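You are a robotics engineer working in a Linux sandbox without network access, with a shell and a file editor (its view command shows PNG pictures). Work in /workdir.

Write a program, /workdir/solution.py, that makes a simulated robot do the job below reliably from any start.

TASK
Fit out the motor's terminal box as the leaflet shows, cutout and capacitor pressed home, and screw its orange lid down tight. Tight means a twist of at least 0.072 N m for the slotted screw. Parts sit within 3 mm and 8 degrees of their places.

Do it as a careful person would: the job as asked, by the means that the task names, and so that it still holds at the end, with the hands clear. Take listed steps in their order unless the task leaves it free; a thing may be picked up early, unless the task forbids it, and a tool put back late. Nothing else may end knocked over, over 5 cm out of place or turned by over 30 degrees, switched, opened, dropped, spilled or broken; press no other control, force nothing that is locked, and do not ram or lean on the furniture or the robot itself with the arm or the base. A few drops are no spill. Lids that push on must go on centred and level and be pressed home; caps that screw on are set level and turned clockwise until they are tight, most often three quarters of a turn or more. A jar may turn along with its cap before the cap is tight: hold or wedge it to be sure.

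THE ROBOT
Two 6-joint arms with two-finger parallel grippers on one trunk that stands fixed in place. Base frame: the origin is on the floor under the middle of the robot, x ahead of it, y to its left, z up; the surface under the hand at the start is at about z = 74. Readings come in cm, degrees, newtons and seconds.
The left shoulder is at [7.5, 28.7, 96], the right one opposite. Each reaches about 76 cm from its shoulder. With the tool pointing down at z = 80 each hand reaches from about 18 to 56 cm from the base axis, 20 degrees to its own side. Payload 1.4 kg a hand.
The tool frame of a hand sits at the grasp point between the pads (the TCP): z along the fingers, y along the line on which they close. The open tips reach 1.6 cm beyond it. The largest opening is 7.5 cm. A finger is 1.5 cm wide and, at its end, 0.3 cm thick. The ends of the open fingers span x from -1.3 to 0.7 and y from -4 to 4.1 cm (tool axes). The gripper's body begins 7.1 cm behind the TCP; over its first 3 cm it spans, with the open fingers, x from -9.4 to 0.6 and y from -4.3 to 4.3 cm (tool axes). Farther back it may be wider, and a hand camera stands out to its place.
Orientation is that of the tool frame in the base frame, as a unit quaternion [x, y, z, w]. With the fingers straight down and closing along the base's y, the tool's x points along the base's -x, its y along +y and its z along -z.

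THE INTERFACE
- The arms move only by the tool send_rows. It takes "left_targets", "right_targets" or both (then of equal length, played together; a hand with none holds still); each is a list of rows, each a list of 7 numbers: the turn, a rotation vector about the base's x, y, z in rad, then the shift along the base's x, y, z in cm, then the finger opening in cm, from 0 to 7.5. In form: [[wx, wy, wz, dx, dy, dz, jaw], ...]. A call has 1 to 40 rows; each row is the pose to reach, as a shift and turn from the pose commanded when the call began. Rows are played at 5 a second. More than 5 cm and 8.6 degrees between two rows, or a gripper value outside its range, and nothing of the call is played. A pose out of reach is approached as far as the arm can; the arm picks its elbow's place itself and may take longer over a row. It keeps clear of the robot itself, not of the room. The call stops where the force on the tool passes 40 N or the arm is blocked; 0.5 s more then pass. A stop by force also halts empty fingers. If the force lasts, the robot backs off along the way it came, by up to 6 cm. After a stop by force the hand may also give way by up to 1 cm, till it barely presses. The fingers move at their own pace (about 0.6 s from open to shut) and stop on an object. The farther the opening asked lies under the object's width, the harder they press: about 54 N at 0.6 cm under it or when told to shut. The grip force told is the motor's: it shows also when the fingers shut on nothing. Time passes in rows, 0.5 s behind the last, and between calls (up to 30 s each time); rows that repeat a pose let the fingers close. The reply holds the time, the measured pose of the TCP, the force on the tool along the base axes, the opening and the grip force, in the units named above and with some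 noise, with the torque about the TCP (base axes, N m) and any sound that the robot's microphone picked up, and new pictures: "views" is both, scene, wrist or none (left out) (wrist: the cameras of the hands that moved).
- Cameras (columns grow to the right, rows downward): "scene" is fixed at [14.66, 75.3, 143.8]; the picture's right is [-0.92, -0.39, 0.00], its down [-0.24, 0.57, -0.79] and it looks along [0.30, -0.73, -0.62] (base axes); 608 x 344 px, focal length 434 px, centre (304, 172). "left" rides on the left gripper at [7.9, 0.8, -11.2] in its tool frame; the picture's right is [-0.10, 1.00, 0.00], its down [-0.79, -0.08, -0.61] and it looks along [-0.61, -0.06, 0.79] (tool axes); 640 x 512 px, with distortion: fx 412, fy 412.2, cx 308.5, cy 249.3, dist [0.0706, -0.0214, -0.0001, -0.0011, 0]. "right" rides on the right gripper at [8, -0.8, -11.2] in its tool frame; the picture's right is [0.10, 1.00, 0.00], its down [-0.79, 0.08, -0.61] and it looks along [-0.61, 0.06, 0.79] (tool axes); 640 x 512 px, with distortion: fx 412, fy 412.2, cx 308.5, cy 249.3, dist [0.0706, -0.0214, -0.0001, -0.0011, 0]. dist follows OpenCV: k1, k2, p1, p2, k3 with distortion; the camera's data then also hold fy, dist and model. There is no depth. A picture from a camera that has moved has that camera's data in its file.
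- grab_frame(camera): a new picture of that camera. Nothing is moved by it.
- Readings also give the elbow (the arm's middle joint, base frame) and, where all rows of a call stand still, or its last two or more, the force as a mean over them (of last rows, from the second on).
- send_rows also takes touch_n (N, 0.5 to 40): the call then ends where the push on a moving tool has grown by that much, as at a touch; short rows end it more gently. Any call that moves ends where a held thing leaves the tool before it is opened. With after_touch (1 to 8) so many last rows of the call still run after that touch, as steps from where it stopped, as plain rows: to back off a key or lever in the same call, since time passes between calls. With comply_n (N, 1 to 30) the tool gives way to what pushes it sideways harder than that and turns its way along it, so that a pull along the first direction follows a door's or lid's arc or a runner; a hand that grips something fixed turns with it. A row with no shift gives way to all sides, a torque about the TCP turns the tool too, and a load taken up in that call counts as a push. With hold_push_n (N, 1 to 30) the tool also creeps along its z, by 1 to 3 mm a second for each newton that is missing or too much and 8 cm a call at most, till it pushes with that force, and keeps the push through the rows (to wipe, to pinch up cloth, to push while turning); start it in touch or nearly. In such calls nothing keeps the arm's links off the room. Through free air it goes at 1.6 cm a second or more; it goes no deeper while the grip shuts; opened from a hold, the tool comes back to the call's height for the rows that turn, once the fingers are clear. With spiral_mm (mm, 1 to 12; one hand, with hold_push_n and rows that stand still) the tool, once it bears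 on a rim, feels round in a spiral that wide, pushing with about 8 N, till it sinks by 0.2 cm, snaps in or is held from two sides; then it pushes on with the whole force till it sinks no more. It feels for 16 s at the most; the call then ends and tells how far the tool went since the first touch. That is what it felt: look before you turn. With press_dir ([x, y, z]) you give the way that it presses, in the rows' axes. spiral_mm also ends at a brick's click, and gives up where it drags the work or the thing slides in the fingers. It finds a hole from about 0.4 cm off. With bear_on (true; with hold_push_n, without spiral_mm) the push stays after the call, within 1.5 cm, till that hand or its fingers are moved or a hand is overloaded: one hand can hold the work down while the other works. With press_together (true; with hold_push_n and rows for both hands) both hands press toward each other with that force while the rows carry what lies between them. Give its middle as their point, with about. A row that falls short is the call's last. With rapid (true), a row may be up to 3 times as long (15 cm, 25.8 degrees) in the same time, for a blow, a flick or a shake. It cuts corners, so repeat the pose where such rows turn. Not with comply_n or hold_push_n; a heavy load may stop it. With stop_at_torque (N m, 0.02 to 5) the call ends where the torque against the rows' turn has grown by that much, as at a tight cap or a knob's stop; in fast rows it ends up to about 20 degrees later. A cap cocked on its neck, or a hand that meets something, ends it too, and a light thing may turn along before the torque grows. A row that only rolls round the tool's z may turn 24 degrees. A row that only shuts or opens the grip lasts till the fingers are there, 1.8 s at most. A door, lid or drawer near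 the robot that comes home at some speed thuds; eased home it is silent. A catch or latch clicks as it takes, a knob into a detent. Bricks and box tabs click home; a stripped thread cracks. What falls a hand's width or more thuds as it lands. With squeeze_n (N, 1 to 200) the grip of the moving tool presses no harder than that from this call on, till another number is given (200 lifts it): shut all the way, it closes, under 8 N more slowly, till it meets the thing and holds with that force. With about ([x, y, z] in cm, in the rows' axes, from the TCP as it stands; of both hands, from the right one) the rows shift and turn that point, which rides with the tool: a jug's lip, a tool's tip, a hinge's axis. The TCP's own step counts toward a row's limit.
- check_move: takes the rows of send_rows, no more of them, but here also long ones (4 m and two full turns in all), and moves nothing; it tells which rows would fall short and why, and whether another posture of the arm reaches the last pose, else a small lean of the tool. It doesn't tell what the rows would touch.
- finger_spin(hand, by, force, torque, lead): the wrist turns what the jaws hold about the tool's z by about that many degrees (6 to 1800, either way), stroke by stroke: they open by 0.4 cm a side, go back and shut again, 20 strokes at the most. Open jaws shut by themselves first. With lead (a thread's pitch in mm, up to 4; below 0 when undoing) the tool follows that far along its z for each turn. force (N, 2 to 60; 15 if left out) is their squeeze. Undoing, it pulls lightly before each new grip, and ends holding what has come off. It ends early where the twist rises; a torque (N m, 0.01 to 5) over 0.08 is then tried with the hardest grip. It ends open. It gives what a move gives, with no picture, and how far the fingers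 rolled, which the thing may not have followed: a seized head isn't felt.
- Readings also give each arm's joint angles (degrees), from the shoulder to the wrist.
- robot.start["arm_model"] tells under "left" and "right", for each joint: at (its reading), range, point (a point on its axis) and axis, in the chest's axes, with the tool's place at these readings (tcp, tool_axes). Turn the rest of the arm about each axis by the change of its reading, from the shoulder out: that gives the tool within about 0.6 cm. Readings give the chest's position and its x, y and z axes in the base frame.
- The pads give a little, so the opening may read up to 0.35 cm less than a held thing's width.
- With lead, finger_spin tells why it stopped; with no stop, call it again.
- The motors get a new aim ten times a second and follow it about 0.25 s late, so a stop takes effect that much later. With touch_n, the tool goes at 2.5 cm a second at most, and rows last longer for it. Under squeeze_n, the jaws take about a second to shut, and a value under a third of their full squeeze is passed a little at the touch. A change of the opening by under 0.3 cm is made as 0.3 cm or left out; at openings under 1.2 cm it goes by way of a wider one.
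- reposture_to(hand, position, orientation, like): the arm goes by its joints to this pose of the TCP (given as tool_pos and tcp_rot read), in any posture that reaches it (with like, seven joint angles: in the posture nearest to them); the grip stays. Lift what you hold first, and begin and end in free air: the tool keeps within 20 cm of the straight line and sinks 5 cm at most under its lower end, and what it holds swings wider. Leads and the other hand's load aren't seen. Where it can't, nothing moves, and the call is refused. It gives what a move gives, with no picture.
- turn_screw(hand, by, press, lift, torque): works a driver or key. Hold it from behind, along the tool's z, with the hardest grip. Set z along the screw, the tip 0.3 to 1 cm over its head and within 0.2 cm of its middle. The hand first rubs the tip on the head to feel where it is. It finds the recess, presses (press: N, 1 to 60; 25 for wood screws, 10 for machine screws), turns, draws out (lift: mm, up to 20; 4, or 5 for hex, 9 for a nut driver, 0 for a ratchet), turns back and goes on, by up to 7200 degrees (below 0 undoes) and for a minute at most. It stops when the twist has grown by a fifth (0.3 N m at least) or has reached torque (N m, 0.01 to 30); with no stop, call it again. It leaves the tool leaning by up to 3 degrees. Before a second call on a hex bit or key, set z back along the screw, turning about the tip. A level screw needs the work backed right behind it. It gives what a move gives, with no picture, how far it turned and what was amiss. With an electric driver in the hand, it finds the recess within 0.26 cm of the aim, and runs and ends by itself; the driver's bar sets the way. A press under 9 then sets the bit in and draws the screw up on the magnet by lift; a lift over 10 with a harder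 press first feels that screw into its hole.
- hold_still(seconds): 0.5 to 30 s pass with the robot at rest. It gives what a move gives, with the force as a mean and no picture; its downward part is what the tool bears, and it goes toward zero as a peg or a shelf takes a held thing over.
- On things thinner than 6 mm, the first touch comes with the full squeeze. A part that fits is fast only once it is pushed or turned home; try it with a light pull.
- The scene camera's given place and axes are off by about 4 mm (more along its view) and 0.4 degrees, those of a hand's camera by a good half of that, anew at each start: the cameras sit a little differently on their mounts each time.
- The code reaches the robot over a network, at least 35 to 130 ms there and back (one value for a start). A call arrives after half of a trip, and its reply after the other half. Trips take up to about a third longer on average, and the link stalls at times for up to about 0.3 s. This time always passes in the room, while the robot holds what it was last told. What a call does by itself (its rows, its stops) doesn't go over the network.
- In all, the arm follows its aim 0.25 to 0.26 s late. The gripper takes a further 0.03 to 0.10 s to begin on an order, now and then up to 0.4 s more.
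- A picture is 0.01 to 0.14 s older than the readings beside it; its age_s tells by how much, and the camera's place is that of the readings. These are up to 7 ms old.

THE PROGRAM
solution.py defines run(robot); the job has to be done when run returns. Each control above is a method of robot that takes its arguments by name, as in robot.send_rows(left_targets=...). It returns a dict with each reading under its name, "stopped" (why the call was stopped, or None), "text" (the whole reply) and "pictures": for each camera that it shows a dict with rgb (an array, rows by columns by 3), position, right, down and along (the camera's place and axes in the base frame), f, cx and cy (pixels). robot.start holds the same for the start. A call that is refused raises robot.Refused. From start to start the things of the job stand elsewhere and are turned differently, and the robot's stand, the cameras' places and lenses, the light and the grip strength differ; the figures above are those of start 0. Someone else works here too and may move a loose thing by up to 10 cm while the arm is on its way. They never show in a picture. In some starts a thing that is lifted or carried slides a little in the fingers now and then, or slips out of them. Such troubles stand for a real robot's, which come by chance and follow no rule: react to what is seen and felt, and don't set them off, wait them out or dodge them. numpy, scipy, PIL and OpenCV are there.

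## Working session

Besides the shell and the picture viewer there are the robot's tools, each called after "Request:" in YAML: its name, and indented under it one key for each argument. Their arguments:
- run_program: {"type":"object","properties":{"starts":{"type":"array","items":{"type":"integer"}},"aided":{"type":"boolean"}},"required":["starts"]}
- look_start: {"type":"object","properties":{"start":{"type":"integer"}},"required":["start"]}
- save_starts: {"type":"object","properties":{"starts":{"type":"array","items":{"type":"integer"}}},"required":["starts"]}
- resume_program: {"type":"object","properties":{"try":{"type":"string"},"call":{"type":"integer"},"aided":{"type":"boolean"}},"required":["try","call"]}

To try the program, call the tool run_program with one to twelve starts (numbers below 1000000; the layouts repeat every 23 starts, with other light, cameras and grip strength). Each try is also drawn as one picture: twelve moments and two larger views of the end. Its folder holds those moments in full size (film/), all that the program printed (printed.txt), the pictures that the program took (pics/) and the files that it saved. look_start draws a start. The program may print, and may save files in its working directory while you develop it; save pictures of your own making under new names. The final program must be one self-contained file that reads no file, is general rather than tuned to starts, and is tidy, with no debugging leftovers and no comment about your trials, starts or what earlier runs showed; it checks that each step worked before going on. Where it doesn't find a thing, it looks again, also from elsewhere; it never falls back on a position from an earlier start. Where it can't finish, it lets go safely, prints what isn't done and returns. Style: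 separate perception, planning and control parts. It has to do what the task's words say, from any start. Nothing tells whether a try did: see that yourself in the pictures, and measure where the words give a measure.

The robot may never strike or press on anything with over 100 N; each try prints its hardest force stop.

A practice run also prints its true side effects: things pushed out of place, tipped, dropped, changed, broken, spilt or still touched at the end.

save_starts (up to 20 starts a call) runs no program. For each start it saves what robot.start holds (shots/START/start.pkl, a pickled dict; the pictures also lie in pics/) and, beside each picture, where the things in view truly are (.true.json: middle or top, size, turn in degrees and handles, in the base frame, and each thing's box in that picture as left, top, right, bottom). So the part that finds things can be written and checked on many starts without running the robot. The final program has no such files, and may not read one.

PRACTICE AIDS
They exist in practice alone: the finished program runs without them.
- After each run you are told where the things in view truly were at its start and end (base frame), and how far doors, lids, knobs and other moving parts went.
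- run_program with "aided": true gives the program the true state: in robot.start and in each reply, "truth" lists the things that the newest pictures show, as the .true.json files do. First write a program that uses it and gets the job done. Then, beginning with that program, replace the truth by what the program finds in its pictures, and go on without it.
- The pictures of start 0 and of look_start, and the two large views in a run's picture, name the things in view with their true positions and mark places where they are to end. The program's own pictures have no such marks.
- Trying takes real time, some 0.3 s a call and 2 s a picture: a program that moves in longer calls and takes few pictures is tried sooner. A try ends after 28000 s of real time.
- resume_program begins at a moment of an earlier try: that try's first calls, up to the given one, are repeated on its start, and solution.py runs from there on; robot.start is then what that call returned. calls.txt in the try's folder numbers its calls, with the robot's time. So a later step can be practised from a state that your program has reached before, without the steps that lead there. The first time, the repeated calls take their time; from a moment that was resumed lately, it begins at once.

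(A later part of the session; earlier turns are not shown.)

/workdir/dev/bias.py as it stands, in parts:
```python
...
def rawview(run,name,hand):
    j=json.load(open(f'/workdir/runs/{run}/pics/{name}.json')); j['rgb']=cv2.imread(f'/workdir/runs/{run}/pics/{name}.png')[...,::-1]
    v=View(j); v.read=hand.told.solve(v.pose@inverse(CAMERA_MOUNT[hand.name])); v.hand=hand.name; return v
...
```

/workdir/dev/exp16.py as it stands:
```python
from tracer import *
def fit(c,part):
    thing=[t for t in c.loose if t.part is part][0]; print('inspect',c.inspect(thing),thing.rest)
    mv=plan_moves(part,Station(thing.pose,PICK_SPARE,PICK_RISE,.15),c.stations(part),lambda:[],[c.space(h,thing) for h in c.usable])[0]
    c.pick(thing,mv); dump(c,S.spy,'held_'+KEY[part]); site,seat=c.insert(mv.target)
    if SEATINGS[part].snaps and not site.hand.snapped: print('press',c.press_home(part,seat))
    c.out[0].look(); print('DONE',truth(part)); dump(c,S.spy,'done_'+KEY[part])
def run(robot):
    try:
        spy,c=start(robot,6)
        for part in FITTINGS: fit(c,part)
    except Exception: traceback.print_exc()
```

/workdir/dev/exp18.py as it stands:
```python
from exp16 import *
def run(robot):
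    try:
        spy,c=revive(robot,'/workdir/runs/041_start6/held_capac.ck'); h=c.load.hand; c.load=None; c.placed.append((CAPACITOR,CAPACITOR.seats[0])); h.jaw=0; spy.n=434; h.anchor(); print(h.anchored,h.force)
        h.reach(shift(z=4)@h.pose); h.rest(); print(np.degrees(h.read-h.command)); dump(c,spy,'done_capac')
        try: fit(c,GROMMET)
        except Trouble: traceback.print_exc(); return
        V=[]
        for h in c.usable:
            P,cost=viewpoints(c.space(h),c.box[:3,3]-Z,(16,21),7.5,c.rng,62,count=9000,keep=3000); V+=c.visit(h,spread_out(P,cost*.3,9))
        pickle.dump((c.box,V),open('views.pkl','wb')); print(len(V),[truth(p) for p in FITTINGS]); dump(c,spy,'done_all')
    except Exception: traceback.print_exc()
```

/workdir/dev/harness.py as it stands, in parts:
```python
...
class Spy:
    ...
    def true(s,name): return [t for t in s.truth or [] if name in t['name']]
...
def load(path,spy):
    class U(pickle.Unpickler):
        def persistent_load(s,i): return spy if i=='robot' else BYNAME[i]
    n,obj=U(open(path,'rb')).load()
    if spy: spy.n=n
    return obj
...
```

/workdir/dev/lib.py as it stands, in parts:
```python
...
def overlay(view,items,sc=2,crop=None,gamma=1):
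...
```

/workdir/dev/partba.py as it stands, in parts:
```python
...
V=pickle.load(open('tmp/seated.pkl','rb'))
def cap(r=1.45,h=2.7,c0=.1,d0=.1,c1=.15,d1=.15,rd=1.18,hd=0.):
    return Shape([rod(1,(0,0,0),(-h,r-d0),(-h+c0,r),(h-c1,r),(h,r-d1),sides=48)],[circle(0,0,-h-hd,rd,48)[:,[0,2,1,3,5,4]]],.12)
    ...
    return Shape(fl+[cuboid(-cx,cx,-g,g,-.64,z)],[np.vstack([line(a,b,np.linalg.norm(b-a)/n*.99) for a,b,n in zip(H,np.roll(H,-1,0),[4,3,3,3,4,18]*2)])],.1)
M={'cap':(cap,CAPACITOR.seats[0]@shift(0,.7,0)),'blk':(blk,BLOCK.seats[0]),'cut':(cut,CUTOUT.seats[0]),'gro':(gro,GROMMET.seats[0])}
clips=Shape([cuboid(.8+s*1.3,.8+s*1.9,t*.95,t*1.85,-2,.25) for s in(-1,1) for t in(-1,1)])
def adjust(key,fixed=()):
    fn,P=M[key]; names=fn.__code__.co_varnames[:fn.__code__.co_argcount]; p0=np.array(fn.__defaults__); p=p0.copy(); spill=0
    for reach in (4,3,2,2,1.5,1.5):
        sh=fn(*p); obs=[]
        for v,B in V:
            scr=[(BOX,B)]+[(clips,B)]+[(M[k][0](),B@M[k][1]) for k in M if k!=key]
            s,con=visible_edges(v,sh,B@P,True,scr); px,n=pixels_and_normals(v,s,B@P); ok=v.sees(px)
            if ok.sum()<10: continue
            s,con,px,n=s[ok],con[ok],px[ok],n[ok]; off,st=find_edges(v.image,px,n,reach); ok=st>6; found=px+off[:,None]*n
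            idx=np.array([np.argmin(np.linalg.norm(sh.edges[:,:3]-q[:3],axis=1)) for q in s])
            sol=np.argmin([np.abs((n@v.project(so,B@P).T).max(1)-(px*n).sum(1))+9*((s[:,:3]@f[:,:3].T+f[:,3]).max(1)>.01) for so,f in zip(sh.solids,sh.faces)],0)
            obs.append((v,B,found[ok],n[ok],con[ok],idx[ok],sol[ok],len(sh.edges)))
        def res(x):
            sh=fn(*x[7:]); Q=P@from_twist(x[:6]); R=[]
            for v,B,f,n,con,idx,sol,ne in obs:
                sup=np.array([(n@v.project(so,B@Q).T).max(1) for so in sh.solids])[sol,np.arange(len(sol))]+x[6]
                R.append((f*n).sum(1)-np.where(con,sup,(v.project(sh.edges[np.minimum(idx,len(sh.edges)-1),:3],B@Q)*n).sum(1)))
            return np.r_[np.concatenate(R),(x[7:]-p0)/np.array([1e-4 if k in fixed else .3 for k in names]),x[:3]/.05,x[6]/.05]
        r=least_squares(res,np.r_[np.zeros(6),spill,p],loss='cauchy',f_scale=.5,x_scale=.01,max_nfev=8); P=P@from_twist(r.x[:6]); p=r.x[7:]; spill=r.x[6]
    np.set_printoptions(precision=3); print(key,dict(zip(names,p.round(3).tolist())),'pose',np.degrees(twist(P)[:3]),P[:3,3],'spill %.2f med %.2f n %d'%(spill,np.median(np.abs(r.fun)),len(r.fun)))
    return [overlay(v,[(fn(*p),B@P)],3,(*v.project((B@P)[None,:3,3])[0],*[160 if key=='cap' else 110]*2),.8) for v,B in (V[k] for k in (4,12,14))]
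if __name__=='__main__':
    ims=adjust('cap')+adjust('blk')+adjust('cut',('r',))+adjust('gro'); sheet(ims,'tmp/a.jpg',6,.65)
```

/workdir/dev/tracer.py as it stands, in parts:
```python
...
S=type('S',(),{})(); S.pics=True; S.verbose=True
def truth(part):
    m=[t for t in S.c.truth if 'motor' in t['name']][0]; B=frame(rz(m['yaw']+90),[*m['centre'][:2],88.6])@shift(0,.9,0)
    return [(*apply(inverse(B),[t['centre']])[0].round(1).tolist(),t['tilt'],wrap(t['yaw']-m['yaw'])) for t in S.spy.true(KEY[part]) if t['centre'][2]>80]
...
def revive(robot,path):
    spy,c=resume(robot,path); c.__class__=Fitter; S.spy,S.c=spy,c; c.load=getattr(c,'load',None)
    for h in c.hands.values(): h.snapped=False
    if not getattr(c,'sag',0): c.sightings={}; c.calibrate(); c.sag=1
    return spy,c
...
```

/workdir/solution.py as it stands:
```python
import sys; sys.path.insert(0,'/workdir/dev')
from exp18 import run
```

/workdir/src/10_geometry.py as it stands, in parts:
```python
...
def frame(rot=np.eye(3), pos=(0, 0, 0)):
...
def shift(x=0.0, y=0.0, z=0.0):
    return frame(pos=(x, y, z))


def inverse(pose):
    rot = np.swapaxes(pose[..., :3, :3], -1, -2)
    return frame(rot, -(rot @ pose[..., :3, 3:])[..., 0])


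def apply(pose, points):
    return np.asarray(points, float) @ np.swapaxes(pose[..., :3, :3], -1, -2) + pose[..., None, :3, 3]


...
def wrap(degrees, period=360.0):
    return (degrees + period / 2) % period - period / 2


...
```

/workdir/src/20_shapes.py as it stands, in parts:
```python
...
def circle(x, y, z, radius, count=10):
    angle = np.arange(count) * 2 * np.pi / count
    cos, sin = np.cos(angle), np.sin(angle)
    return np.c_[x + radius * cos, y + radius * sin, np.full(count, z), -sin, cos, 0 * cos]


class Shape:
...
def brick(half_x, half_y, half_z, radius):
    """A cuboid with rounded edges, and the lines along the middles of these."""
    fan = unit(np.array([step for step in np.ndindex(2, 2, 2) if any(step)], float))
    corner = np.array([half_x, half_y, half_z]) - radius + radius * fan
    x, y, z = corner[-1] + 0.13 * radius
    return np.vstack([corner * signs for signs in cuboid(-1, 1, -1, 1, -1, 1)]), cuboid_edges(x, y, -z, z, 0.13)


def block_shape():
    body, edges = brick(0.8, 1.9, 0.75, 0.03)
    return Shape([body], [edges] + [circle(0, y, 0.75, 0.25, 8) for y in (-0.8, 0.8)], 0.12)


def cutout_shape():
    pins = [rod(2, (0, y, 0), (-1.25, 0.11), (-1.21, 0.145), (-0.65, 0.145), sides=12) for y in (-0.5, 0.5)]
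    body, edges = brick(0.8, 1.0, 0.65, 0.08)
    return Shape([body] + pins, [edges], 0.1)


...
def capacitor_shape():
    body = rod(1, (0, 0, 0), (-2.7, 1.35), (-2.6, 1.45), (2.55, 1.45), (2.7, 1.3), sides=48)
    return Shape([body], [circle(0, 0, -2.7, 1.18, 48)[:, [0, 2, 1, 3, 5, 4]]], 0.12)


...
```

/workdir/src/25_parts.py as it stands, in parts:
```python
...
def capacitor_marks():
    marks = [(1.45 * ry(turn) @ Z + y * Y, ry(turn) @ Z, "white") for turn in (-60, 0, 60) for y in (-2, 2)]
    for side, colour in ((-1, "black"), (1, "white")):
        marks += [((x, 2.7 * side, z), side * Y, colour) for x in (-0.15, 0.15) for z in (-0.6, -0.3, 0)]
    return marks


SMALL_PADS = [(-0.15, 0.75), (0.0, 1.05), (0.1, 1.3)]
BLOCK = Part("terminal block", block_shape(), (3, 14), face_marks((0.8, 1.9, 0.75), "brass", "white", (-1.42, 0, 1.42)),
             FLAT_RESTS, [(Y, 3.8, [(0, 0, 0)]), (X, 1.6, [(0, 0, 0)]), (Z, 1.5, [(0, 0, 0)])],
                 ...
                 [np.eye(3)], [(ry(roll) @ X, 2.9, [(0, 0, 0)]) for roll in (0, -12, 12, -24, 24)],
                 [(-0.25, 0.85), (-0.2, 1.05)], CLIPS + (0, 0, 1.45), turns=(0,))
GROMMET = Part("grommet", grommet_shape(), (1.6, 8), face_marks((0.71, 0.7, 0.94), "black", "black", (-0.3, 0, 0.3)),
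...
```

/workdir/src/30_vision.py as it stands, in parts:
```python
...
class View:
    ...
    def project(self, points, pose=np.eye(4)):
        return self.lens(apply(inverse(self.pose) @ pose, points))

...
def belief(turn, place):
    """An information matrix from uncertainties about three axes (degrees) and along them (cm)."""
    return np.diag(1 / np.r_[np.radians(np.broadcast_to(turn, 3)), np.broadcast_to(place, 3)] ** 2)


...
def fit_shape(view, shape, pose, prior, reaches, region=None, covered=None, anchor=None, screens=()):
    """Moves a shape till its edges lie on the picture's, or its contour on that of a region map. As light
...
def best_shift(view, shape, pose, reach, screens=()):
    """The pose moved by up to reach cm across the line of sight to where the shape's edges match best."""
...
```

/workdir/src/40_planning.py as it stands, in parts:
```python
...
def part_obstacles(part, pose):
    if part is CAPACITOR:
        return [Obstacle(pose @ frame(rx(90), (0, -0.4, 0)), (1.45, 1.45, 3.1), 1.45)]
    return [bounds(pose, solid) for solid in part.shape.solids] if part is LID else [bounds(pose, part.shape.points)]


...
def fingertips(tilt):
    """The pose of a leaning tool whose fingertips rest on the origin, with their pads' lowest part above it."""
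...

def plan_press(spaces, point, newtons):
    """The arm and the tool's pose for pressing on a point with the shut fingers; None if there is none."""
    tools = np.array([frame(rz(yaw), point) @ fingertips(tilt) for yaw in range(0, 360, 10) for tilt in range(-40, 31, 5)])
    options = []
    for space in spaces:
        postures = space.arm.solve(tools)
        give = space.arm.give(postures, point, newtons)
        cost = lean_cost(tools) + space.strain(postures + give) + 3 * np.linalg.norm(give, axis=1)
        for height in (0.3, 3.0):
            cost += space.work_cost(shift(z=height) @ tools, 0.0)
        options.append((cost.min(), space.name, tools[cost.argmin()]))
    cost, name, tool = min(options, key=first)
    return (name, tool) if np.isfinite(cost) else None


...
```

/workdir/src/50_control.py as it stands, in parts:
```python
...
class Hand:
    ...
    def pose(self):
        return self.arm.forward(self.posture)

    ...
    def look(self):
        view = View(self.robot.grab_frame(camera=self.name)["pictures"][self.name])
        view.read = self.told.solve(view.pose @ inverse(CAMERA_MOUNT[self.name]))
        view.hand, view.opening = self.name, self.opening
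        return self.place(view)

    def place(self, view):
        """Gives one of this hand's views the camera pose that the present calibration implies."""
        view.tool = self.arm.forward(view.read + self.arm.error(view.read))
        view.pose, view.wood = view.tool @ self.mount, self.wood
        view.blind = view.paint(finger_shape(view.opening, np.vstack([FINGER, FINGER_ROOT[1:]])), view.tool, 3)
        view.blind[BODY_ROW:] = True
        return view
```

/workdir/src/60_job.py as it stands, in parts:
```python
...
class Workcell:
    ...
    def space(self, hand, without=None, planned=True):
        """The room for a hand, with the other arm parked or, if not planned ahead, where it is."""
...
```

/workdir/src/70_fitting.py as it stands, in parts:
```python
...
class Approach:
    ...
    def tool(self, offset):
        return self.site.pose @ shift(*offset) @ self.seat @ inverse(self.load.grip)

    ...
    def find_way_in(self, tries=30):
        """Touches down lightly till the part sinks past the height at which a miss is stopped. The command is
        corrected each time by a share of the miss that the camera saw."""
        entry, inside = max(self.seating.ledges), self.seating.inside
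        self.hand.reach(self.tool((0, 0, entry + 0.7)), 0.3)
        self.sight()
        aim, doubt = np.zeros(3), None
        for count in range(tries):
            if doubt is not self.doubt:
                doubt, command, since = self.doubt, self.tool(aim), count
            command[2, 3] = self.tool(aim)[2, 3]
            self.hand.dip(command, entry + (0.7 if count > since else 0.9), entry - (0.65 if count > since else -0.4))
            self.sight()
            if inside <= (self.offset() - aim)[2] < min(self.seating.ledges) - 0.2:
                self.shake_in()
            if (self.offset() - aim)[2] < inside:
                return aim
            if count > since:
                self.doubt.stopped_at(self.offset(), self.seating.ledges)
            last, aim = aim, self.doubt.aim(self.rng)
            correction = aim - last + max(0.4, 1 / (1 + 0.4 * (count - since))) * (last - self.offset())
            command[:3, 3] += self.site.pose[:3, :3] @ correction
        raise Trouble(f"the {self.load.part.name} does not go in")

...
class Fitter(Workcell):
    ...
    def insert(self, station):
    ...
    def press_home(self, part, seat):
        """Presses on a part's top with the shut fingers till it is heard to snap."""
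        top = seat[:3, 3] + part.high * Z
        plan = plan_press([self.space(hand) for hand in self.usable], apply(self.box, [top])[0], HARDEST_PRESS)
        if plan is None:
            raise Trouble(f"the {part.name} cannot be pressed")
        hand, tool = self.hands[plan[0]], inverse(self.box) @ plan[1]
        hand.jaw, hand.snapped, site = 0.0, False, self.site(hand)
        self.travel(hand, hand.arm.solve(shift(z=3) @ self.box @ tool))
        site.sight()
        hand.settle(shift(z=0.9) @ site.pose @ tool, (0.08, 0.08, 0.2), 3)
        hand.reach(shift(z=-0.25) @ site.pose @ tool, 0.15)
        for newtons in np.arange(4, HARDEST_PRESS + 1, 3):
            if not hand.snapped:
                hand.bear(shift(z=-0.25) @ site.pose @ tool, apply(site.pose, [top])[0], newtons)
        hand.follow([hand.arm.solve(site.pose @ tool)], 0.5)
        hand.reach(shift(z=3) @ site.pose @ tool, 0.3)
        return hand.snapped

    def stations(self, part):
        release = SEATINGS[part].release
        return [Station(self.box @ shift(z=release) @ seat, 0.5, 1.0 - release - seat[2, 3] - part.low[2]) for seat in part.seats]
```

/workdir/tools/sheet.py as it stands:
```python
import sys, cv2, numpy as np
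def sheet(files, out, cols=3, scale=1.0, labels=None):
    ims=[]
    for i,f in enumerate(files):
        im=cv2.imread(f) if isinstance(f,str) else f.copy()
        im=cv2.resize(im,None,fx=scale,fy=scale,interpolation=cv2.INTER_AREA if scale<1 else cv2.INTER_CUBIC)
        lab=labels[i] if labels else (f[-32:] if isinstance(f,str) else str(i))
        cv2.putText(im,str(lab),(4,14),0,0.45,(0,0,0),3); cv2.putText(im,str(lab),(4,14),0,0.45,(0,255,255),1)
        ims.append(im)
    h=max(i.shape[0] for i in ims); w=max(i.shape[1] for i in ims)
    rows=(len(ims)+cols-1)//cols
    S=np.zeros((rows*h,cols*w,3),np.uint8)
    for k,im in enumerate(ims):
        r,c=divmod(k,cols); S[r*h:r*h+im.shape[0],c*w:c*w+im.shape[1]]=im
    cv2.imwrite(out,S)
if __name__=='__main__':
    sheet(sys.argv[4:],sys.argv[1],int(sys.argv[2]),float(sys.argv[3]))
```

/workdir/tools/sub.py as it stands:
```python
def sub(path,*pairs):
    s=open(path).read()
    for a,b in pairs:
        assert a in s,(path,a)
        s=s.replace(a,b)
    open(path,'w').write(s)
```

View /workdir/tmp/a.jpg

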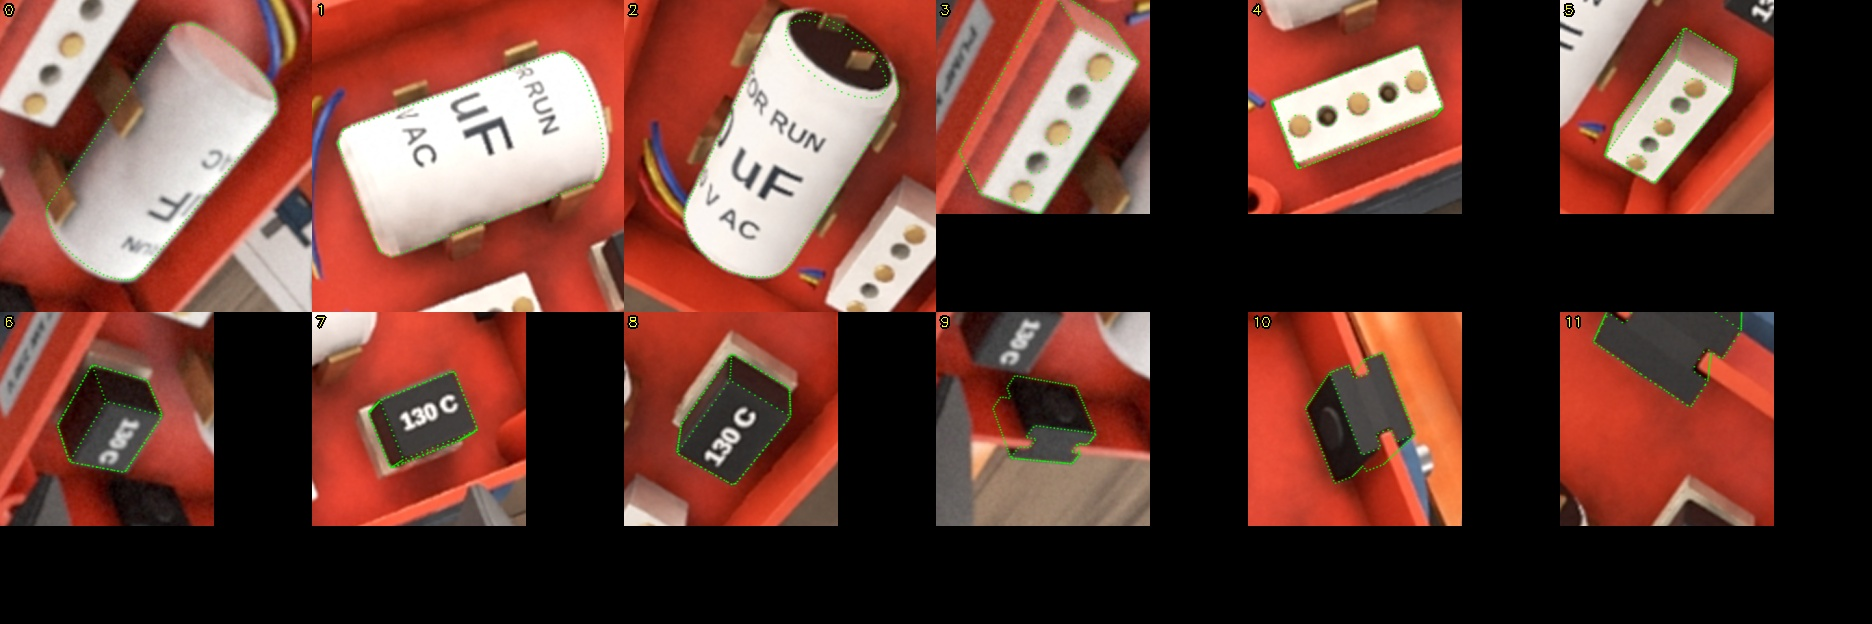

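```bash
cd /workdir; python - <<'E'
import sys; sys.path.insert(0,'tools')
from sub import sub
sub('dev/partba.py',('r=1.45,h=2.7,c0=.1,d0=.1,c1=.15,d1=.15,rd=1.18,hd=0.','r=1.515,h=2.8,c0=.25,d0=.25,c1=.22,d1=.21,rd=1.22,hd=0.01'),('shift(0,.7,0)','shift(-.08,.62,.03)'),
("adjust('cap')+adjust('blk')+adjust('cut',('r',))+adjust('gro'); sheet(ims,'tmp/a.jpg',6,.65)","""adjust('cap',('hd',)); adjust('cut')
    from bias import rawview
    c=load('/workdir/runs/041_start6/held_capac.ck',None); h=c.hands['right']; import glob
    fs=sorted(glob.glob('runs/041_start6/pics/*.png')); sh=cap(*S_)
    for f in fs[-7:]:
        v=rawview('041_start6',os.path.basename(f)[:-4],h); v.opening=2.78; h.place(v); P=v.tool@c.load.grip
        if f in fs[-7:-6]: continue
        P=best_shift(v,sh,P,1.5); F=fit_shape(v,sh,P,belief(5,1),(8,6,4,3,2,2,2)); print(f[-13:],(inverse(v.tool)@F.pose)[:3,3],F.share)
        ims.append(overlay(v,[(sh,F.pose)],2.5,(*v.project(P[None,:3,3])[0],190,190),.8))
    sheet(ims[2:5],'tmp/a.jpg',3)"""),
("    np.set_printoptions(precision=3); print(key","    if key=='cap': globals()['S_']=p\n    np.set_printoptions(precision=3); print(key"))
E
python dev/partba.py
```

```text
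cap {'r': 1.534, 'h': 2.917, 'c0': 0.263, 'd0': 0.251, 'c1': 0.249, 'd1': 0.222, 'rd': 1.245, 'hd': 0.01} pose [-0.357  0.459 -0.362] [ 0.722  0.526 -0.419] spill 0.00 med 0.19 n 2936
cut {'x': 0.768, 'y': 0.991, 'z': 0.647, 'r': 0.066} pose [-0.068 -1.849  0.88 ] [-3.032 -2.741 -0.677] spill -0.15 med 0.28 n 3305
448_right.png [0.224 0.011 2.141] 0.9876543209876543
452_right.png [0.303 0.01  2.201] 1.0
454_right.png [0.305 0.011 2.198] 1.0
456_right.png [0.304 0.011 2.199] 1.0
458_right.png [0.302 0.011 2.202] 1.0
465_right.png [1.538 1.144 2.264] 0.3014354066985646
```

View /workdir/tmp/a.jpg

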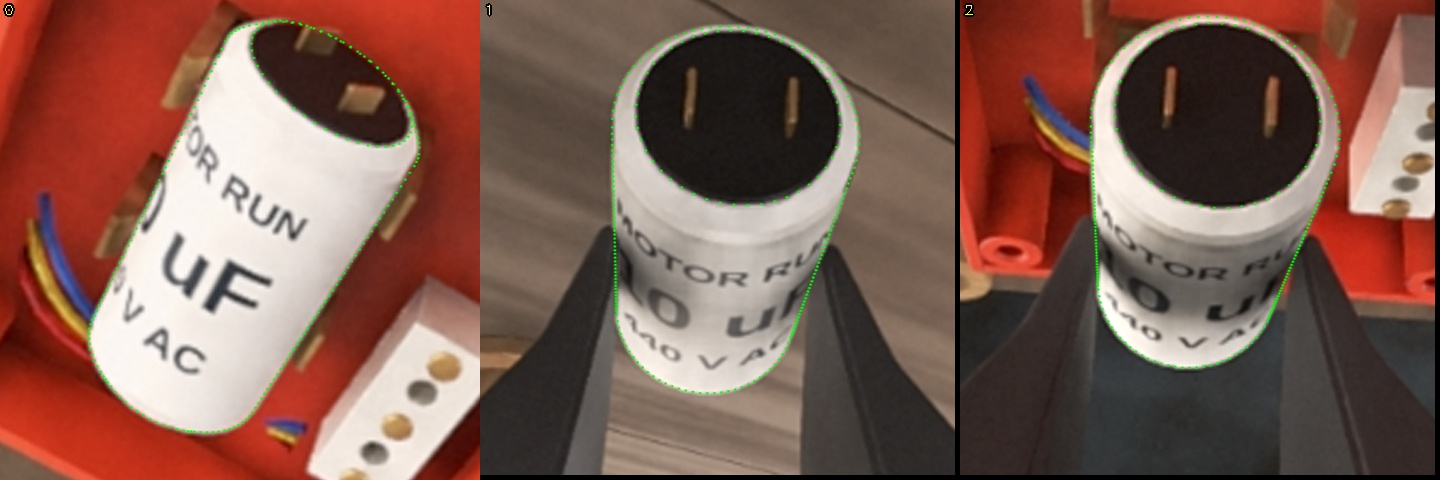

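```bash
cd /workdir; python - <<'E'
import sys; sys.path.insert(0,'tools')
from sub import sub
sub('src/20_shapes.py',
('(-2.7, 1.35), (-2.6, 1.45), (2.55, 1.45), (2.7, 1.3), sides=48)','(-2.91, 1.28), (-2.65, 1.53), (2.66, 1.53), (2.91, 1.31), sides=48)'),
('circle(0, 0, -2.7, 1.18, 48)','circle(0, 0, -2.92, 1.245, 48)'),
('''    body, edges = brick(0.8, 1.9, 0.75, 0.03)
    return Shape([body], [edges] + [circle(0, y, 0.75, 0.25, 8) for y in (-0.8, 0.8)], 0.12)''','''    body, edges = brick(0.81, 1.907, 0.75, 0.03)
    holes = [circle(0, y, 0.75, 0.24, 8) for y in (-0.8, 0.8)]
    return Shape([body], [edges] + holes + [circle(0, y, 0.815, 0.275, 8) for y in (-1.5, 0, 1.5)], 0.12)'''),
('brick(0.8, 1.0, 0.65, 0.08)','brick(0.775, 0.993, 0.65, 0.07)'))
sub('src/25_parts.py',('(1.45 * ry(turn) @ Z','(1.5 * ry(turn) @ Z'),('(x, 2.7 * side, z)','(x, 2.9 * side, z)'),('CLIPS + (0, 0, 1.45), turns=(0,))','CLIPS + (0, 0, 1.48), turns=(0,), feet=-0.08)'),
('(-1.42, 0, 1.42)','(-1.5, 0, 1.5)'))
sub('src/40_planning.py',('(0, -0.4, 0)), (1.45, 1.45, 3.1), 1.45)','(0, -0.2, 0)), (1.5, 1.5, 3.1), 1.5)'))
import cv2
im=cv2.imread('runs/045_start6/film.png'); print(im.shape); h=im.shape[0]; cv2.imwrite('tmp/a.jpg',im[int(h*.55):])
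E
grep -rl "place" shots/6/pics/*.json start0/pics/*.json | head; python -c "
import json; d=json.load(open('/workdir/shots/6/pics/000_scene.true.json')); print(d.keys()); print([t for t in d['things'] if 'motor' in t['name']])"
```

```text
(1000, 1280, 3)
dict_keys(['time_s', 'things'])
[{'name': 'open pump motor', 'centre': [50.5, -5.9, 81.3], 'size': [21.8, 13.0, 14.6], 'yaw': -90.0, 'tilt': 0, 'foot_top_z': [74.0, 88.6], 'box': [275, 133, 320, 194]}]
```

View /workdir/tmp/a.jpg

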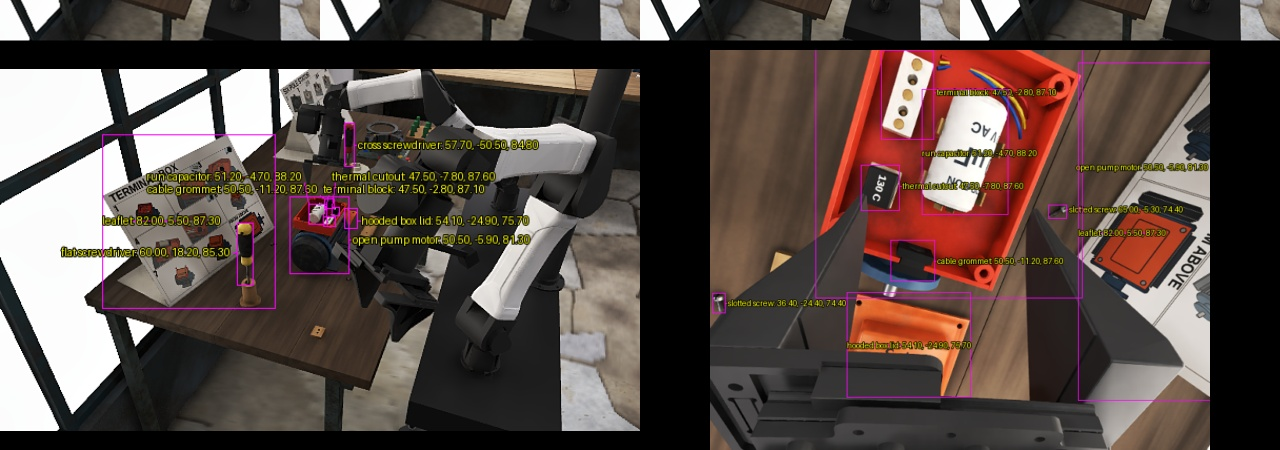

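```bash
cd /workdir; wc -l dev/exp[4-9].py dev/exp10.py; cat dev/exp6.py dev/exp9.py dev/exp10.py | cut -c1-260
```

```text
   31 dev/exp4.py
   23 dev/exp5.py
   25 dev/exp6.py
   23 dev/exp7.py
   24 dev/exp8.py
   23 dev/exp9.py
   24 dev/exp10.py
  173 total
from exp5 import *
def seen(spy,w): return [(t['centre'],t['tilt'],t['yaw']) for t in spy.true('slotted') if t['centre'][2]>80]
def run(robot):
    spy=Spy(robot)
    try:
        w=load('/workdir/runs/020_start4/held.ck',spy); i,k,mv,g=w.now; h=w.hands[mv.hand]
        rot=mv.target.pose[:3,:3]; lid=w.box.copy()
        def at(z): return frame(rot,apply(lid,[HOLES[k]+(0,0,LID_PLATE+SHANK_LENGTH+z)])[0])@inverse(g)
        def tip(): return apply(inverse(lid)@h.pose@g,[(0,0,-SHANK_LENGTH)])[0]-HOLES[k]-(0,0,LID_PLATE)
        def see(name):
            nonlocal lid,g
            v=h.look(); g,fs=inhand(v,SCREW,g); f=fit_shape(v,LID.shape,lid,belief(1,.5),(10,6,4,3,2),covered=v.paint(SCREW.shape,fs.pose,3))
            print(name,'lid',round(f.share,2),tw(inverse(lid)@f.pose),'screw',round(fs.share,2),g[:3,3],'tip',end=' '); lid=f.pose; print(tip(),h.force,seen(spy,w))
            save_overlay(f'{spy.n}_{name}',v,[(LID.shape,lid),(SCREW.shape,fs.pose)],fs.pose[:3,3],160,3)
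        travel(w,h,h.arm.solve(at(1.5)),carried_balls(SCREW,g),i); see('above')
        h.settle(at(.35),(.04,.04,.15),6); see('near')
        for n in range(4):
            h.settle(at(.3),(.04,.04,.15),4); print('  aim',tip())
            h.reach(at(-.9),.15); hold(h,1); print('  down',tip(),h.force); see('down')
            if tip()[2]<-.3: break
        w.now=(i,k,mv,g,lid); dump(w,spy,'in')
        h.set_jaw(1.8); hold(h,2); v=h.look(); print(seen(spy,w)); save_overlay(f'{spy.n}_open',v,[],apply(lid,HOLES)[k],160,3)
        h.reach(shift(z=2.5)@h.pose); v=h.look(); print(seen(spy,w)); save_overlay(f'{spy.n}_off',v,[],apply(lid,HOLES)[k],160,3); dump(w,spy,'off')
    except Exception: traceback.print_exc()
    spy.save()
from exp7 import *
def play(h,rows,**o):
    origin=h.told.forward(h.command)
    T=[[*log_rot(t[:3,:3]@origin[:3,:3].T),*(t[:3,3]-origin[:3,3]),j] for t,j in ((h.told.forward(q-h.arm.offsets+h.lead),j) for q,j in rows)]
    h.take(h.robot.send_rows(**{h.name+'_targets':np.array(T).tolist()},**o)); h.command=rows[-1][0]-h.arm.offsets+h.lead; h.jaw=rows[-1][1]
    if h.reply['stopped']: raise Trouble(h.reply['stopped'])
def run(robot):
    spy=Spy(robot)
    try:
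        w=load('/workdir/runs/022_start4/turn.ck',spy); i,k,lid,tilt,lo,hi=w.now; h=w.hands['right']
        def at(yaw,z=0): return frame(rz(yaw),apply(lid,[HOLES[k]+(0,0,LID_PLATE+z)])[0])@pinch(tilt)
        h.take(spy.start); spy.n=224; h.command=h.arm.solve(at(lo,.05))-h.arm.offsets+h.lead
        Q=h.arm.solve(np.array([at(y,-0.3) for y in np.linspace(hi,lo,9)]))
        first=False
        for n in range(23,42):
            rows=([] if first else [(Q[-1],1.7)]+[(q,1.7) for q in Q[-2::-1]])+[(Q[0],1.7),(Q[0],0)]+[(q,0) for q in Q[1:]]+[(Q[-1],0)]*2; first=False
            play(h,rows,squeeze_n=20); s=''
            if True: v=h.look(); s=seen(spy,w)
            if s: print(n,spy.t,h.opening,h.reply['right_gripper_force'],(h.pose-at(lo))[:3,3],h.reply['right_wrist_torque'],s)
        save_overlay('b',v,[(LID.shape,lid)],at(lo)[:3,3],160,3)
        dump(w,spy,'turn')
    except Exception: traceback.print_exc()
    spy.save()
from exp9 import *
HEAD=Shape([SCREW.shape.solids[0]],[],.07)
def run(robot):
    spy=Spy(robot)
    try:
        w=load('/workdir/runs/022_start4/turn.ck',spy); i,k,lid,tilt,lo,hi=w.now; h=w.hands['right']
        h.take(spy.start); spy.n=233; h.command=h.read.copy(); h.lead=np.zeros(6); h.jaw=1.8
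        hole=apply(lid,[HOLES[k]+(0,0,LID_PLATE)])[0]
        def at(yaw,z=0): return frame(rz(yaw),hole+(0,0,z))@pinch(tilt)
        def tq(): hold(h,4); return np.array(h.reply['right_wrist_torque'])
        h.set_jaw(1.8); h.reach(at(lo,.4))
        for n,(sq,lim) in enumerate(((0,.03),(0,.06),(15,.15),(15,.08),(200,.3),(200,.2),(200,.14),(200,.1),(200,.07))):
            h.settle(at(75,.4),(.06,.06,.2),4); v=h.look()
            f=fit_shape(v,LID.shape,lid,belief(1,.5),(6,4,3,2)); hole=apply(f.pose,[HOLES[k]+(0,0,LID_PLATE)])[0]
            fh=fit_shape(v,HEAD,frame(f.pose[:3,:3],hole),belief(.1,(.1,.1,.1)),(5,3,2,2))
            if n<0: print('lid',tw(inverse(lid)@f.pose),'head',fh.share,fh.pose[:3,3]-hole); save_overlay('a',v,[(LID.shape,f.pose),(HEAD,fh.pose)],hole,120,5)
            h.settle(at(75,.25),(.06,.06,.2),4); h.reach(at(75,-.35)); e=(h.pose-at(75))[:3,3]; h.set_jaw(0 if sq else 1.8,sq or 200); t0=tq(); o=h.opening; gf=h.reply['right_gripper_force']
            try: h.follow(h.arm.solve(np.array([at(y,-.35) for y in np.linspace(75,50,13)[1:]])),stop_at_torque=lim)
            except Trouble as x: pass
            print('  now',h.reply['right_wrist_torque'],heading(-h.pose[:3,0]).round(1))
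            t1=tq(); e1=(h.pose-at(55))[:3,3]; a=heading(-h.pose[:3,0]); o1=h.opening; v=h.look(); save_overlay(f'b{n}',v,[],hole,120,5)
            h.set_jaw(1.8); t2=tq(); print(sq,lim,o,o1,gf,e,e1,round(a-heading(-h.pose[:3,0]),1),'tq',t0,t1,t2,seen(spy,w)); h.reach(at(55,.4))
    except Exception: traceback.print_exc()
    spy.save()
```

```bash
cd /workdir; python - <<'E'
import sys; sys.path.insert(0,'tools')
from sub import sub
sub('src/40_planning.py',
('''def plan_press(spaces, point, newtons):
    """The arm and the tool's pose for pressing on a point with the shut fingers; None if there is none."""
    tools = np.array([frame(rz(yaw), point) @ fingertips(tilt) for yaw in range(0, 360, 10) for tilt in range(-40, 31, 5)])
    options = []
''','''def plan_press(spaces, top, newtons, opening):
    """The arm and the tool's pose for pressing on a pose's origin; None if there is none. Fingers that are
    not shut stand on both sides of its y axis."""
    yaws = [yaw for yaw in range(0, 360, 10) if not opening or abs(wrap(yaw - 90, 180)) <= 30]
    tools = top @ np.array([frame(rz(yaw)) @ fingertips(tilt) for yaw in yaws for tilt in range(-40, 31, 5)])
    point, options = top[:3, 3], []
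'''),('@ tools, 0.0)','@ tools, opening)'))
sub('src/70_fitting.py',
('''        top = seat[:3, 3] + part.high * Z
        plan = plan_press([self.space(hand) for hand in self.usable], apply(self.box, [top])[0], HARDEST_PRESS)
''','''        opening, sunk = (1.4, 0.25) if part is CAPACITOR else (0.0, 0.0)
        top = seat[:3, 3] + (part.high - sunk) * Z
        plan = plan_press([self.space(hand) for hand in self.usable], self.box @ shift(*top), HARDEST_PRESS, opening)
'''),('hand.snapped, site = 0.0,','hand.snapped, site = opening,'),
('entry - (0.65 if count > since else -0.4))','min(self.seating.ledges) - 0.65 if count > since else entry + 0.4)'))
sub('dev/exp18.py',("revive(robot,'/workdir/runs/041_start6/held_capac.ck')","revive(robot,'/workdir/runs/038_start6/done_cutout.ck'); fit(c,CAPACITOR); return"))
E
```

```text
(no output)
```

Request:
resume_program:
  try: "038_start6"
  call: 386
  aided: true

```text
start 6: the program ran to its end; ended at 501 s after 49 calls; force stops 0; side effects: none; picture: runs/046_start6/film.png
truly, at the start (base frame, cm): terminal block middle [38.4, -10.6, 74.7], turned -107.0 degrees; cable grommet middle [33.3, 11.4, 74.9], turned -93.0 degrees; hooded box lid middle [54.1, -24.9, 75.7], turned -178.0 degrees; thermal cutout middle [55.4, 27.9, 74.9], turned -138.0 degrees; run capacitor middle [44.4, 15.1, 75.5], turned -148.0 degrees; slotted screw middle [36.4, -24.4, 74.4], turned -72.0 degrees; slotted screw middle [39.7, 1.9, 74.3], turned 167.0 degrees; slotted screw middle [49.9, -37.8, 74.4], turned 154.0 degrees; open pump motor middle [50.5, -5.9, 81.3], turned -90.0 degrees; flat screwdriver middle [60.0, 18.2, 85.3], turned -86.0 degrees; blue wound pole middle [40.1, -50.0, 76.8], turned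 0.0 degrees; blue wound pole middle [47.1, -50.0, 76.8], turned 0.0 degrees; cross screwdriver middle [57.7, -50.5, 84.8], turned -107.0 degrees; yellow wound pole middle [40.1, -57.0, 76.8], turned 0.0 degrees
truly, at the end (base frame, cm): terminal block middle [47.5, -2.8, 87.1], turned -90.0 degrees; cable grommet middle [33.3, 11.4, 74.9], turned -93.0 degrees; hooded box lid middle [54.1, -24.9, 75.7], turned -178.0 degrees; thermal cutout middle [47.5, -7.8, 87.6], turned -89.0 degrees; run capacitor middle [51.3, -5.0, 88.2], turned -90.0 degrees; open pump motor middle [50.5, -5.9, 81.3], turned -90.0 degrees; flat screwdriver middle [60.0, 18.2, 85.3], turned -86.0 degrees; leaflet middle [82.0, 5.5, 87.3], turned -102.0 degrees
inspect True 0
 again [-0.07  0.15  0.03  0.21]
picked capacitor right w2.9 lean -30/-30 cost 10.5 [-0.2  -0.    1.05] [0.18 0.01 1.18] 2.84
CHECKPOINT held_capac call 404 t=464.6
  407 aim 0 off [-0.12 -0.17  2.83] site 0.91 part 0.97 [0.19 1.16] (0.7, -0.3, 2.5, 1, 0.0)
  409 aim 0 off [-0.06  0.08  2.14] site 0.91 part 0.98 [0.19 1.16] (0.8, -0.1, 1.7, 1, 0.0)
  411 aim 0 off [ 0.04 -0.17  1.97] site 0.91 part 0.99 [0.19 1.16] (0.9, -0.4, 1.6, 0, 0.0)
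  413 aim [ 0.  0. -0.] off [-0.07 -0.09  0.49] site 0.94 part 1.00 [0.19 1.16] (0.9, -0.3, 0.1, 1, 0.0)
  bear 4 [-0.05 -0.03  0.3 ] [ 0.7 -0.3  3.1]
  bear 7 [-0.05 -0.07  0.2 ] [-2.9 -1.3  5.7]
  bear 10 [-0.08 -0.04  0.15] [0.5 0.4 8.4]
  bear 13 [-0.12 -0.09  0.08] [ 0.5  1.2 11.7]
  bear 16 [-0.15 -0.17  0.  ] [ 0.  -0.4 15.9]
  bear 19 [-0.23 -0.23 -0.07] [-1.8 -1.5 17.8]
  bear 22 [-0.34 -0.28 -0.23] [-0.4  0.3 20.7]
  [432 t=497.2] heard: snap
  bear 25 [-0.43 -0.24 -0.35] [ 0.3  0.2 23.2]
press True
DONE [(0.8, 0.0, -0.4, 1, 0.0)]
CHECKPOINT done_capac call 435 t=500.5
```

```bash
cd /workdir; cat > dev/exp20.py <<'E'
from exp16 import *
def run(robot):
    try:
        spy,c=revive(robot,'/workdir/runs/046_start6/held_capac.ck'); S.verbose=S.pics=False; part=CAPACITOR
        dy=float(open('/workdir/tmp/par').read()); st=c.stations(part)[0]; st.pose=st.pose@shift(0,dy,0)
        site,seat=c.insert(st); site.hand.look(); print('released',truth(part)); print('press',c.press_home(part,seat)); c.out[0].look(); print('DONE',truth(part))
    except Exception: traceback.print_exc(limit=-1)
E
sed -i 's/exp18/exp20/' solution.py; echo -0.45 > tmp/par
```

```text
(no output)
```

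Request:
resume_program:
  try: "046_start6"
  call: 404
  aided: true

```text
start 6: the program ran to its end; ended at 501 s after 32 calls; force stops 0; side effects: none; picture: runs/047_start6/film.png
truly, at the start (base frame, cm): terminal block middle [38.4, -10.6, 74.7], turned -107.0 degrees; cable grommet middle [33.3, 11.4, 74.9], turned -93.0 degrees; hooded box lid middle [54.1, -24.9, 75.7], turned -178.0 degrees; thermal cutout middle [55.4, 27.9, 74.9], turned -138.0 degrees; run capacitor middle [44.4, 15.1, 75.5], turned -148.0 degrees; slotted screw middle [36.4, -24.4, 74.4], turned -72.0 degrees; slotted screw middle [39.7, 1.9, 74.3], turned 167.0 degrees; slotted screw middle [49.9, -37.8, 74.4], turned 154.0 degrees; open pump motor middle [50.5, -5.9, 81.3], turned -90.0 degrees; flat screwdriver middle [60.0, 18.2, 85.3], turned -86.0 degrees; blue wound pole middle [40.1, -50.0, 76.8], turned 0.0 degrees; blue wound pole middle [47.1, -50.0, 76.8], turned 0.0 degrees; cross screwdriver middle [57.7, -50.5, 84.8], turned -107.0 degrees; yellow wound pole middle [40.1, -57.0, 76.8], turned 0.0 degrees
truly, at the end (base frame, cm): terminal block middle [47.5, -2.8, 87.1], turned -90.0 degrees; cable grommet middle [33.3, 11.4, 74.9], turned -93.0 degrees; hooded box lid middle [54.1, -24.9, 75.7], turned -178.0 degrees; thermal cutout middle [47.5, -7.8, 87.6], turned -89.0 degrees; run capacitor middle [51.3, -5.5, 88.2], turned -90.0 degrees; slotted screw middle [39.7, 1.9, 74.3], turned 167.0 degrees; open pump motor middle [50.5, -5.9, 81.3], turned -90.0 degrees; flat screwdriver middle [60.0, 18.2, 85.3], turned -86.0 degrees; leaflet middle [82.0, 5.5, 87.3], turned -102.0 degrees
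released [(0.8, -0.6, -0.4, 0, -1.0)]
  [435 t=500.2] stopped in row 2 (right hand): the arm was blocked (hand on something outside); the commanded pose is now the measured one
Traceback (most recent call last):
  File "/workdir/src/50_control.py", line 59, in play
    raise Stopped(reason)
lib.Stopped: stopped in row 2 (right hand): the arm was blocked (hand on something outside); the commanded pose is now the measured one
```

```bash
cd /workdir; echo -0.3 > tmp/par
```

```text
(no output)
```

Request:
resume_program:
  try: "046_start6"
  call: 404
  aided: true

```text
start 6: the program ran to its end; ended at 500 s after 31 calls; force stops 0; side effects: none; picture: runs/048_start6/film.png
truly, at the start (base frame, cm): terminal block middle [38.4, -10.6, 74.7], turned -107.0 degrees; cable grommet middle [33.3, 11.4, 74.9], turned -93.0 degrees; hooded box lid middle [54.1, -24.9, 75.7], turned -178.0 degrees; thermal cutout middle [55.4, 27.9, 74.9], turned -138.0 degrees; run capacitor middle [44.4, 15.1, 75.5], turned -148.0 degrees; slotted screw middle [36.4, -24.4, 74.4], turned -72.0 degrees; slotted screw middle [39.7, 1.9, 74.3], turned 167.0 degrees; slotted screw middle [49.9, -37.8, 74.4], turned 154.0 degrees; open pump motor middle [50.5, -5.9, 81.3], turned -90.0 degrees; flat screwdriver middle [60.0, 18.2, 85.3], turned -86.0 degrees; blue wound pole middle [40.1, -50.0, 76.8], turned 0.0 degrees; blue wound pole middle [47.1, -50.0, 76.8], turned 0.0 degrees; cross screwdriver middle [57.7, -50.5, 84.8], turned -107.0 degrees; yellow wound pole middle [40.1, -57.0, 76.8], turned 0.0 degrees
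truly, at the end (base frame, cm): terminal block middle [47.5, -2.8, 87.1], turned -90.0 degrees; cable grommet middle [33.3, 11.4, 74.9], turned -93.0 degrees; hooded box lid middle [54.1, -24.9, 75.7], turned -178.0 degrees; thermal cutout middle [47.5, -7.8, 87.6], turned -89.0 degrees; run capacitor middle [51.3, -5.4, 88.2], turned -90.0 degrees; slotted screw middle [39.7, 1.9, 74.3], turned 167.0 degrees; open pump motor middle [50.5, -5.9, 81.3], turned -90.0 degrees; flat screwdriver middle [60.0, 18.2, 85.3], turned -86.0 degrees; leaflet middle [82.0, 5.5, 87.3], turned -102.0 degrees
released [(0.8, -0.5, -0.4, 0, -1.0)]
  [434 t=499.0] stopped in row 2 (right hand): the arm was blocked (hand on something outside); the commanded pose is now the measured one
Traceback (most recent call last):
  File "/workdir/src/50_control.py", line 59, in play
    raise Stopped(reason)
lib.Stopped: stopped in row 2 (right hand): the arm was blocked (hand on something outside); the commanded pose is now the measured one
```

```bash
cd /workdir; echo 0.3 > tmp/par
```

```text
(no output)
```

Request:
resume_program:
  try: "046_start6"
  call: 404
  aided: true

```text
start 6: the program ran to its end; ended at 500 s after 31 calls; force stops 0; side effects: none; picture: runs/049_start6/film.png
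truly, at the start (base frame, cm): terminal block middle [38.4, -10.6, 74.7], turned -107.0 degrees; cable grommet middle [33.3, 11.4, 74.9], turned -93.0 degrees; hooded box lid middle [54.1, -24.9, 75.7], turned -178.0 degrees; thermal cutout middle [55.4, 27.9, 74.9], turned -138.0 degrees; run capacitor middle [44.4, 15.1, 75.5], turned -148.0 degrees; slotted screw middle [36.4, -24.4, 74.4], turned -72.0 degrees; slotted screw middle [39.7, 1.9, 74.3], turned 167.0 degrees; slotted screw middle [49.9, -37.8, 74.4], turned 154.0 degrees; open pump motor middle [50.5, -5.9, 81.3], turned -90.0 degrees; flat screwdriver middle [60.0, 18.2, 85.3], turned -86.0 degrees; blue wound pole middle [40.1, -50.0, 76.8], turned 0.0 degrees; blue wound pole middle [47.1, -50.0, 76.8], turned 0.0 degrees; cross screwdriver middle [57.7, -50.5, 84.8], turned -107.0 degrees; yellow wound pole middle [40.1, -57.0, 76.8], turned 0.0 degrees
truly, at the end (base frame, cm): terminal block middle [47.5, -2.8, 87.1], turned -90.0 degrees; cable grommet middle [33.3, 11.4, 74.9], turned -93.0 degrees; hooded box lid middle [54.1, -24.9, 75.7], turned -178.0 degrees; thermal cutout middle [47.5, -7.8, 87.6], turned -89.0 degrees; run capacitor middle [51.3, -5.0, 88.2], turned -90.0 degrees; open pump motor middle [50.5, -5.9, 81.3], turned -90.0 degrees; flat screwdriver middle [60.0, 18.2, 85.3], turned -86.0 degrees; leaflet middle [82.0, 5.5, 87.3], turned -102.0 degrees
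released [(0.7, 0.1, -0.4, 3, 0.0)]
  [432 t=496.9] heard: snap
press True
DONE [(0.8, 0.0, -0.4, 0, 0.0)]
```

```bash
cd /workdir; echo 0.52 > tmp/par
```

```text
(no output)
```

Request:
resume_program:
  try: "046_start6"
  call: 404
  aided: true

```text
start 6: the program ran to its end; ended at 500 s after 32 calls; force stops 0; side effects: tb capacitor is still touched; picture: runs/050_start6/film.png
truly, at the start (base frame, cm): terminal block middle [38.4, -10.6, 74.7], turned -107.0 degrees; cable grommet middle [33.3, 11.4, 74.9], turned -93.0 degrees; hooded box lid middle [54.1, -24.9, 75.7], turned -178.0 degrees; thermal cutout middle [55.4, 27.9, 74.9], turned -138.0 degrees; run capacitor middle [44.4, 15.1, 75.5], turned -148.0 degrees; slotted screw middle [36.4, -24.4, 74.4], turned -72.0 degrees; slotted screw middle [39.7, 1.9, 74.3], turned 167.0 degrees; slotted screw middle [49.9, -37.8, 74.4], turned 154.0 degrees; open pump motor middle [50.5, -5.9, 81.3], turned -90.0 degrees; flat screwdriver middle [60.0, 18.2, 85.3], turned -86.0 degrees; blue wound pole middle [40.1, -50.0, 76.8], turned 0.0 degrees; blue wound pole middle [47.1, -50.0, 76.8], turned 0.0 degrees; cross screwdriver middle [57.7, -50.5, 84.8], turned -107.0 degrees; yellow wound pole middle [40.1, -57.0, 76.8], turned 0.0 degrees
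truly, at the end (base frame, cm): terminal block middle [47.5, -2.8, 87.1], turned -90.0 degrees; cable grommet middle [33.3, 11.4, 74.9], turned -93.0 degrees; hooded box lid middle [54.1, -24.9, 75.7], turned -178.0 degrees; thermal cutout middle [47.5, -7.8, 87.6], turned -89.0 degrees; run capacitor middle [51.3, -4.6, 88.2], turned -91.0 degrees; open pump motor middle [50.5, -5.9, 81.3], turned -90.0 degrees; flat screwdriver middle [60.0, 18.2, 85.3], turned -86.0 degrees; leaflet middle [82.0, 5.5, 87.3], turned -102.0 degrees
released [(0.8, 0.3, -0.4, 22, 1.0)]
  [435 t=499.6] stopped in row 2 (right hand): the arm was blocked (hand on something outside); the commanded pose is now the measured one
Traceback (most recent call last):
  File "/workdir/src/50_control.py", line 59, in play
    raise Stopped(reason)
lib.Stopped: stopped in row 2 (right hand): the arm was blocked (hand on something outside); the commanded pose is now the measured one
```

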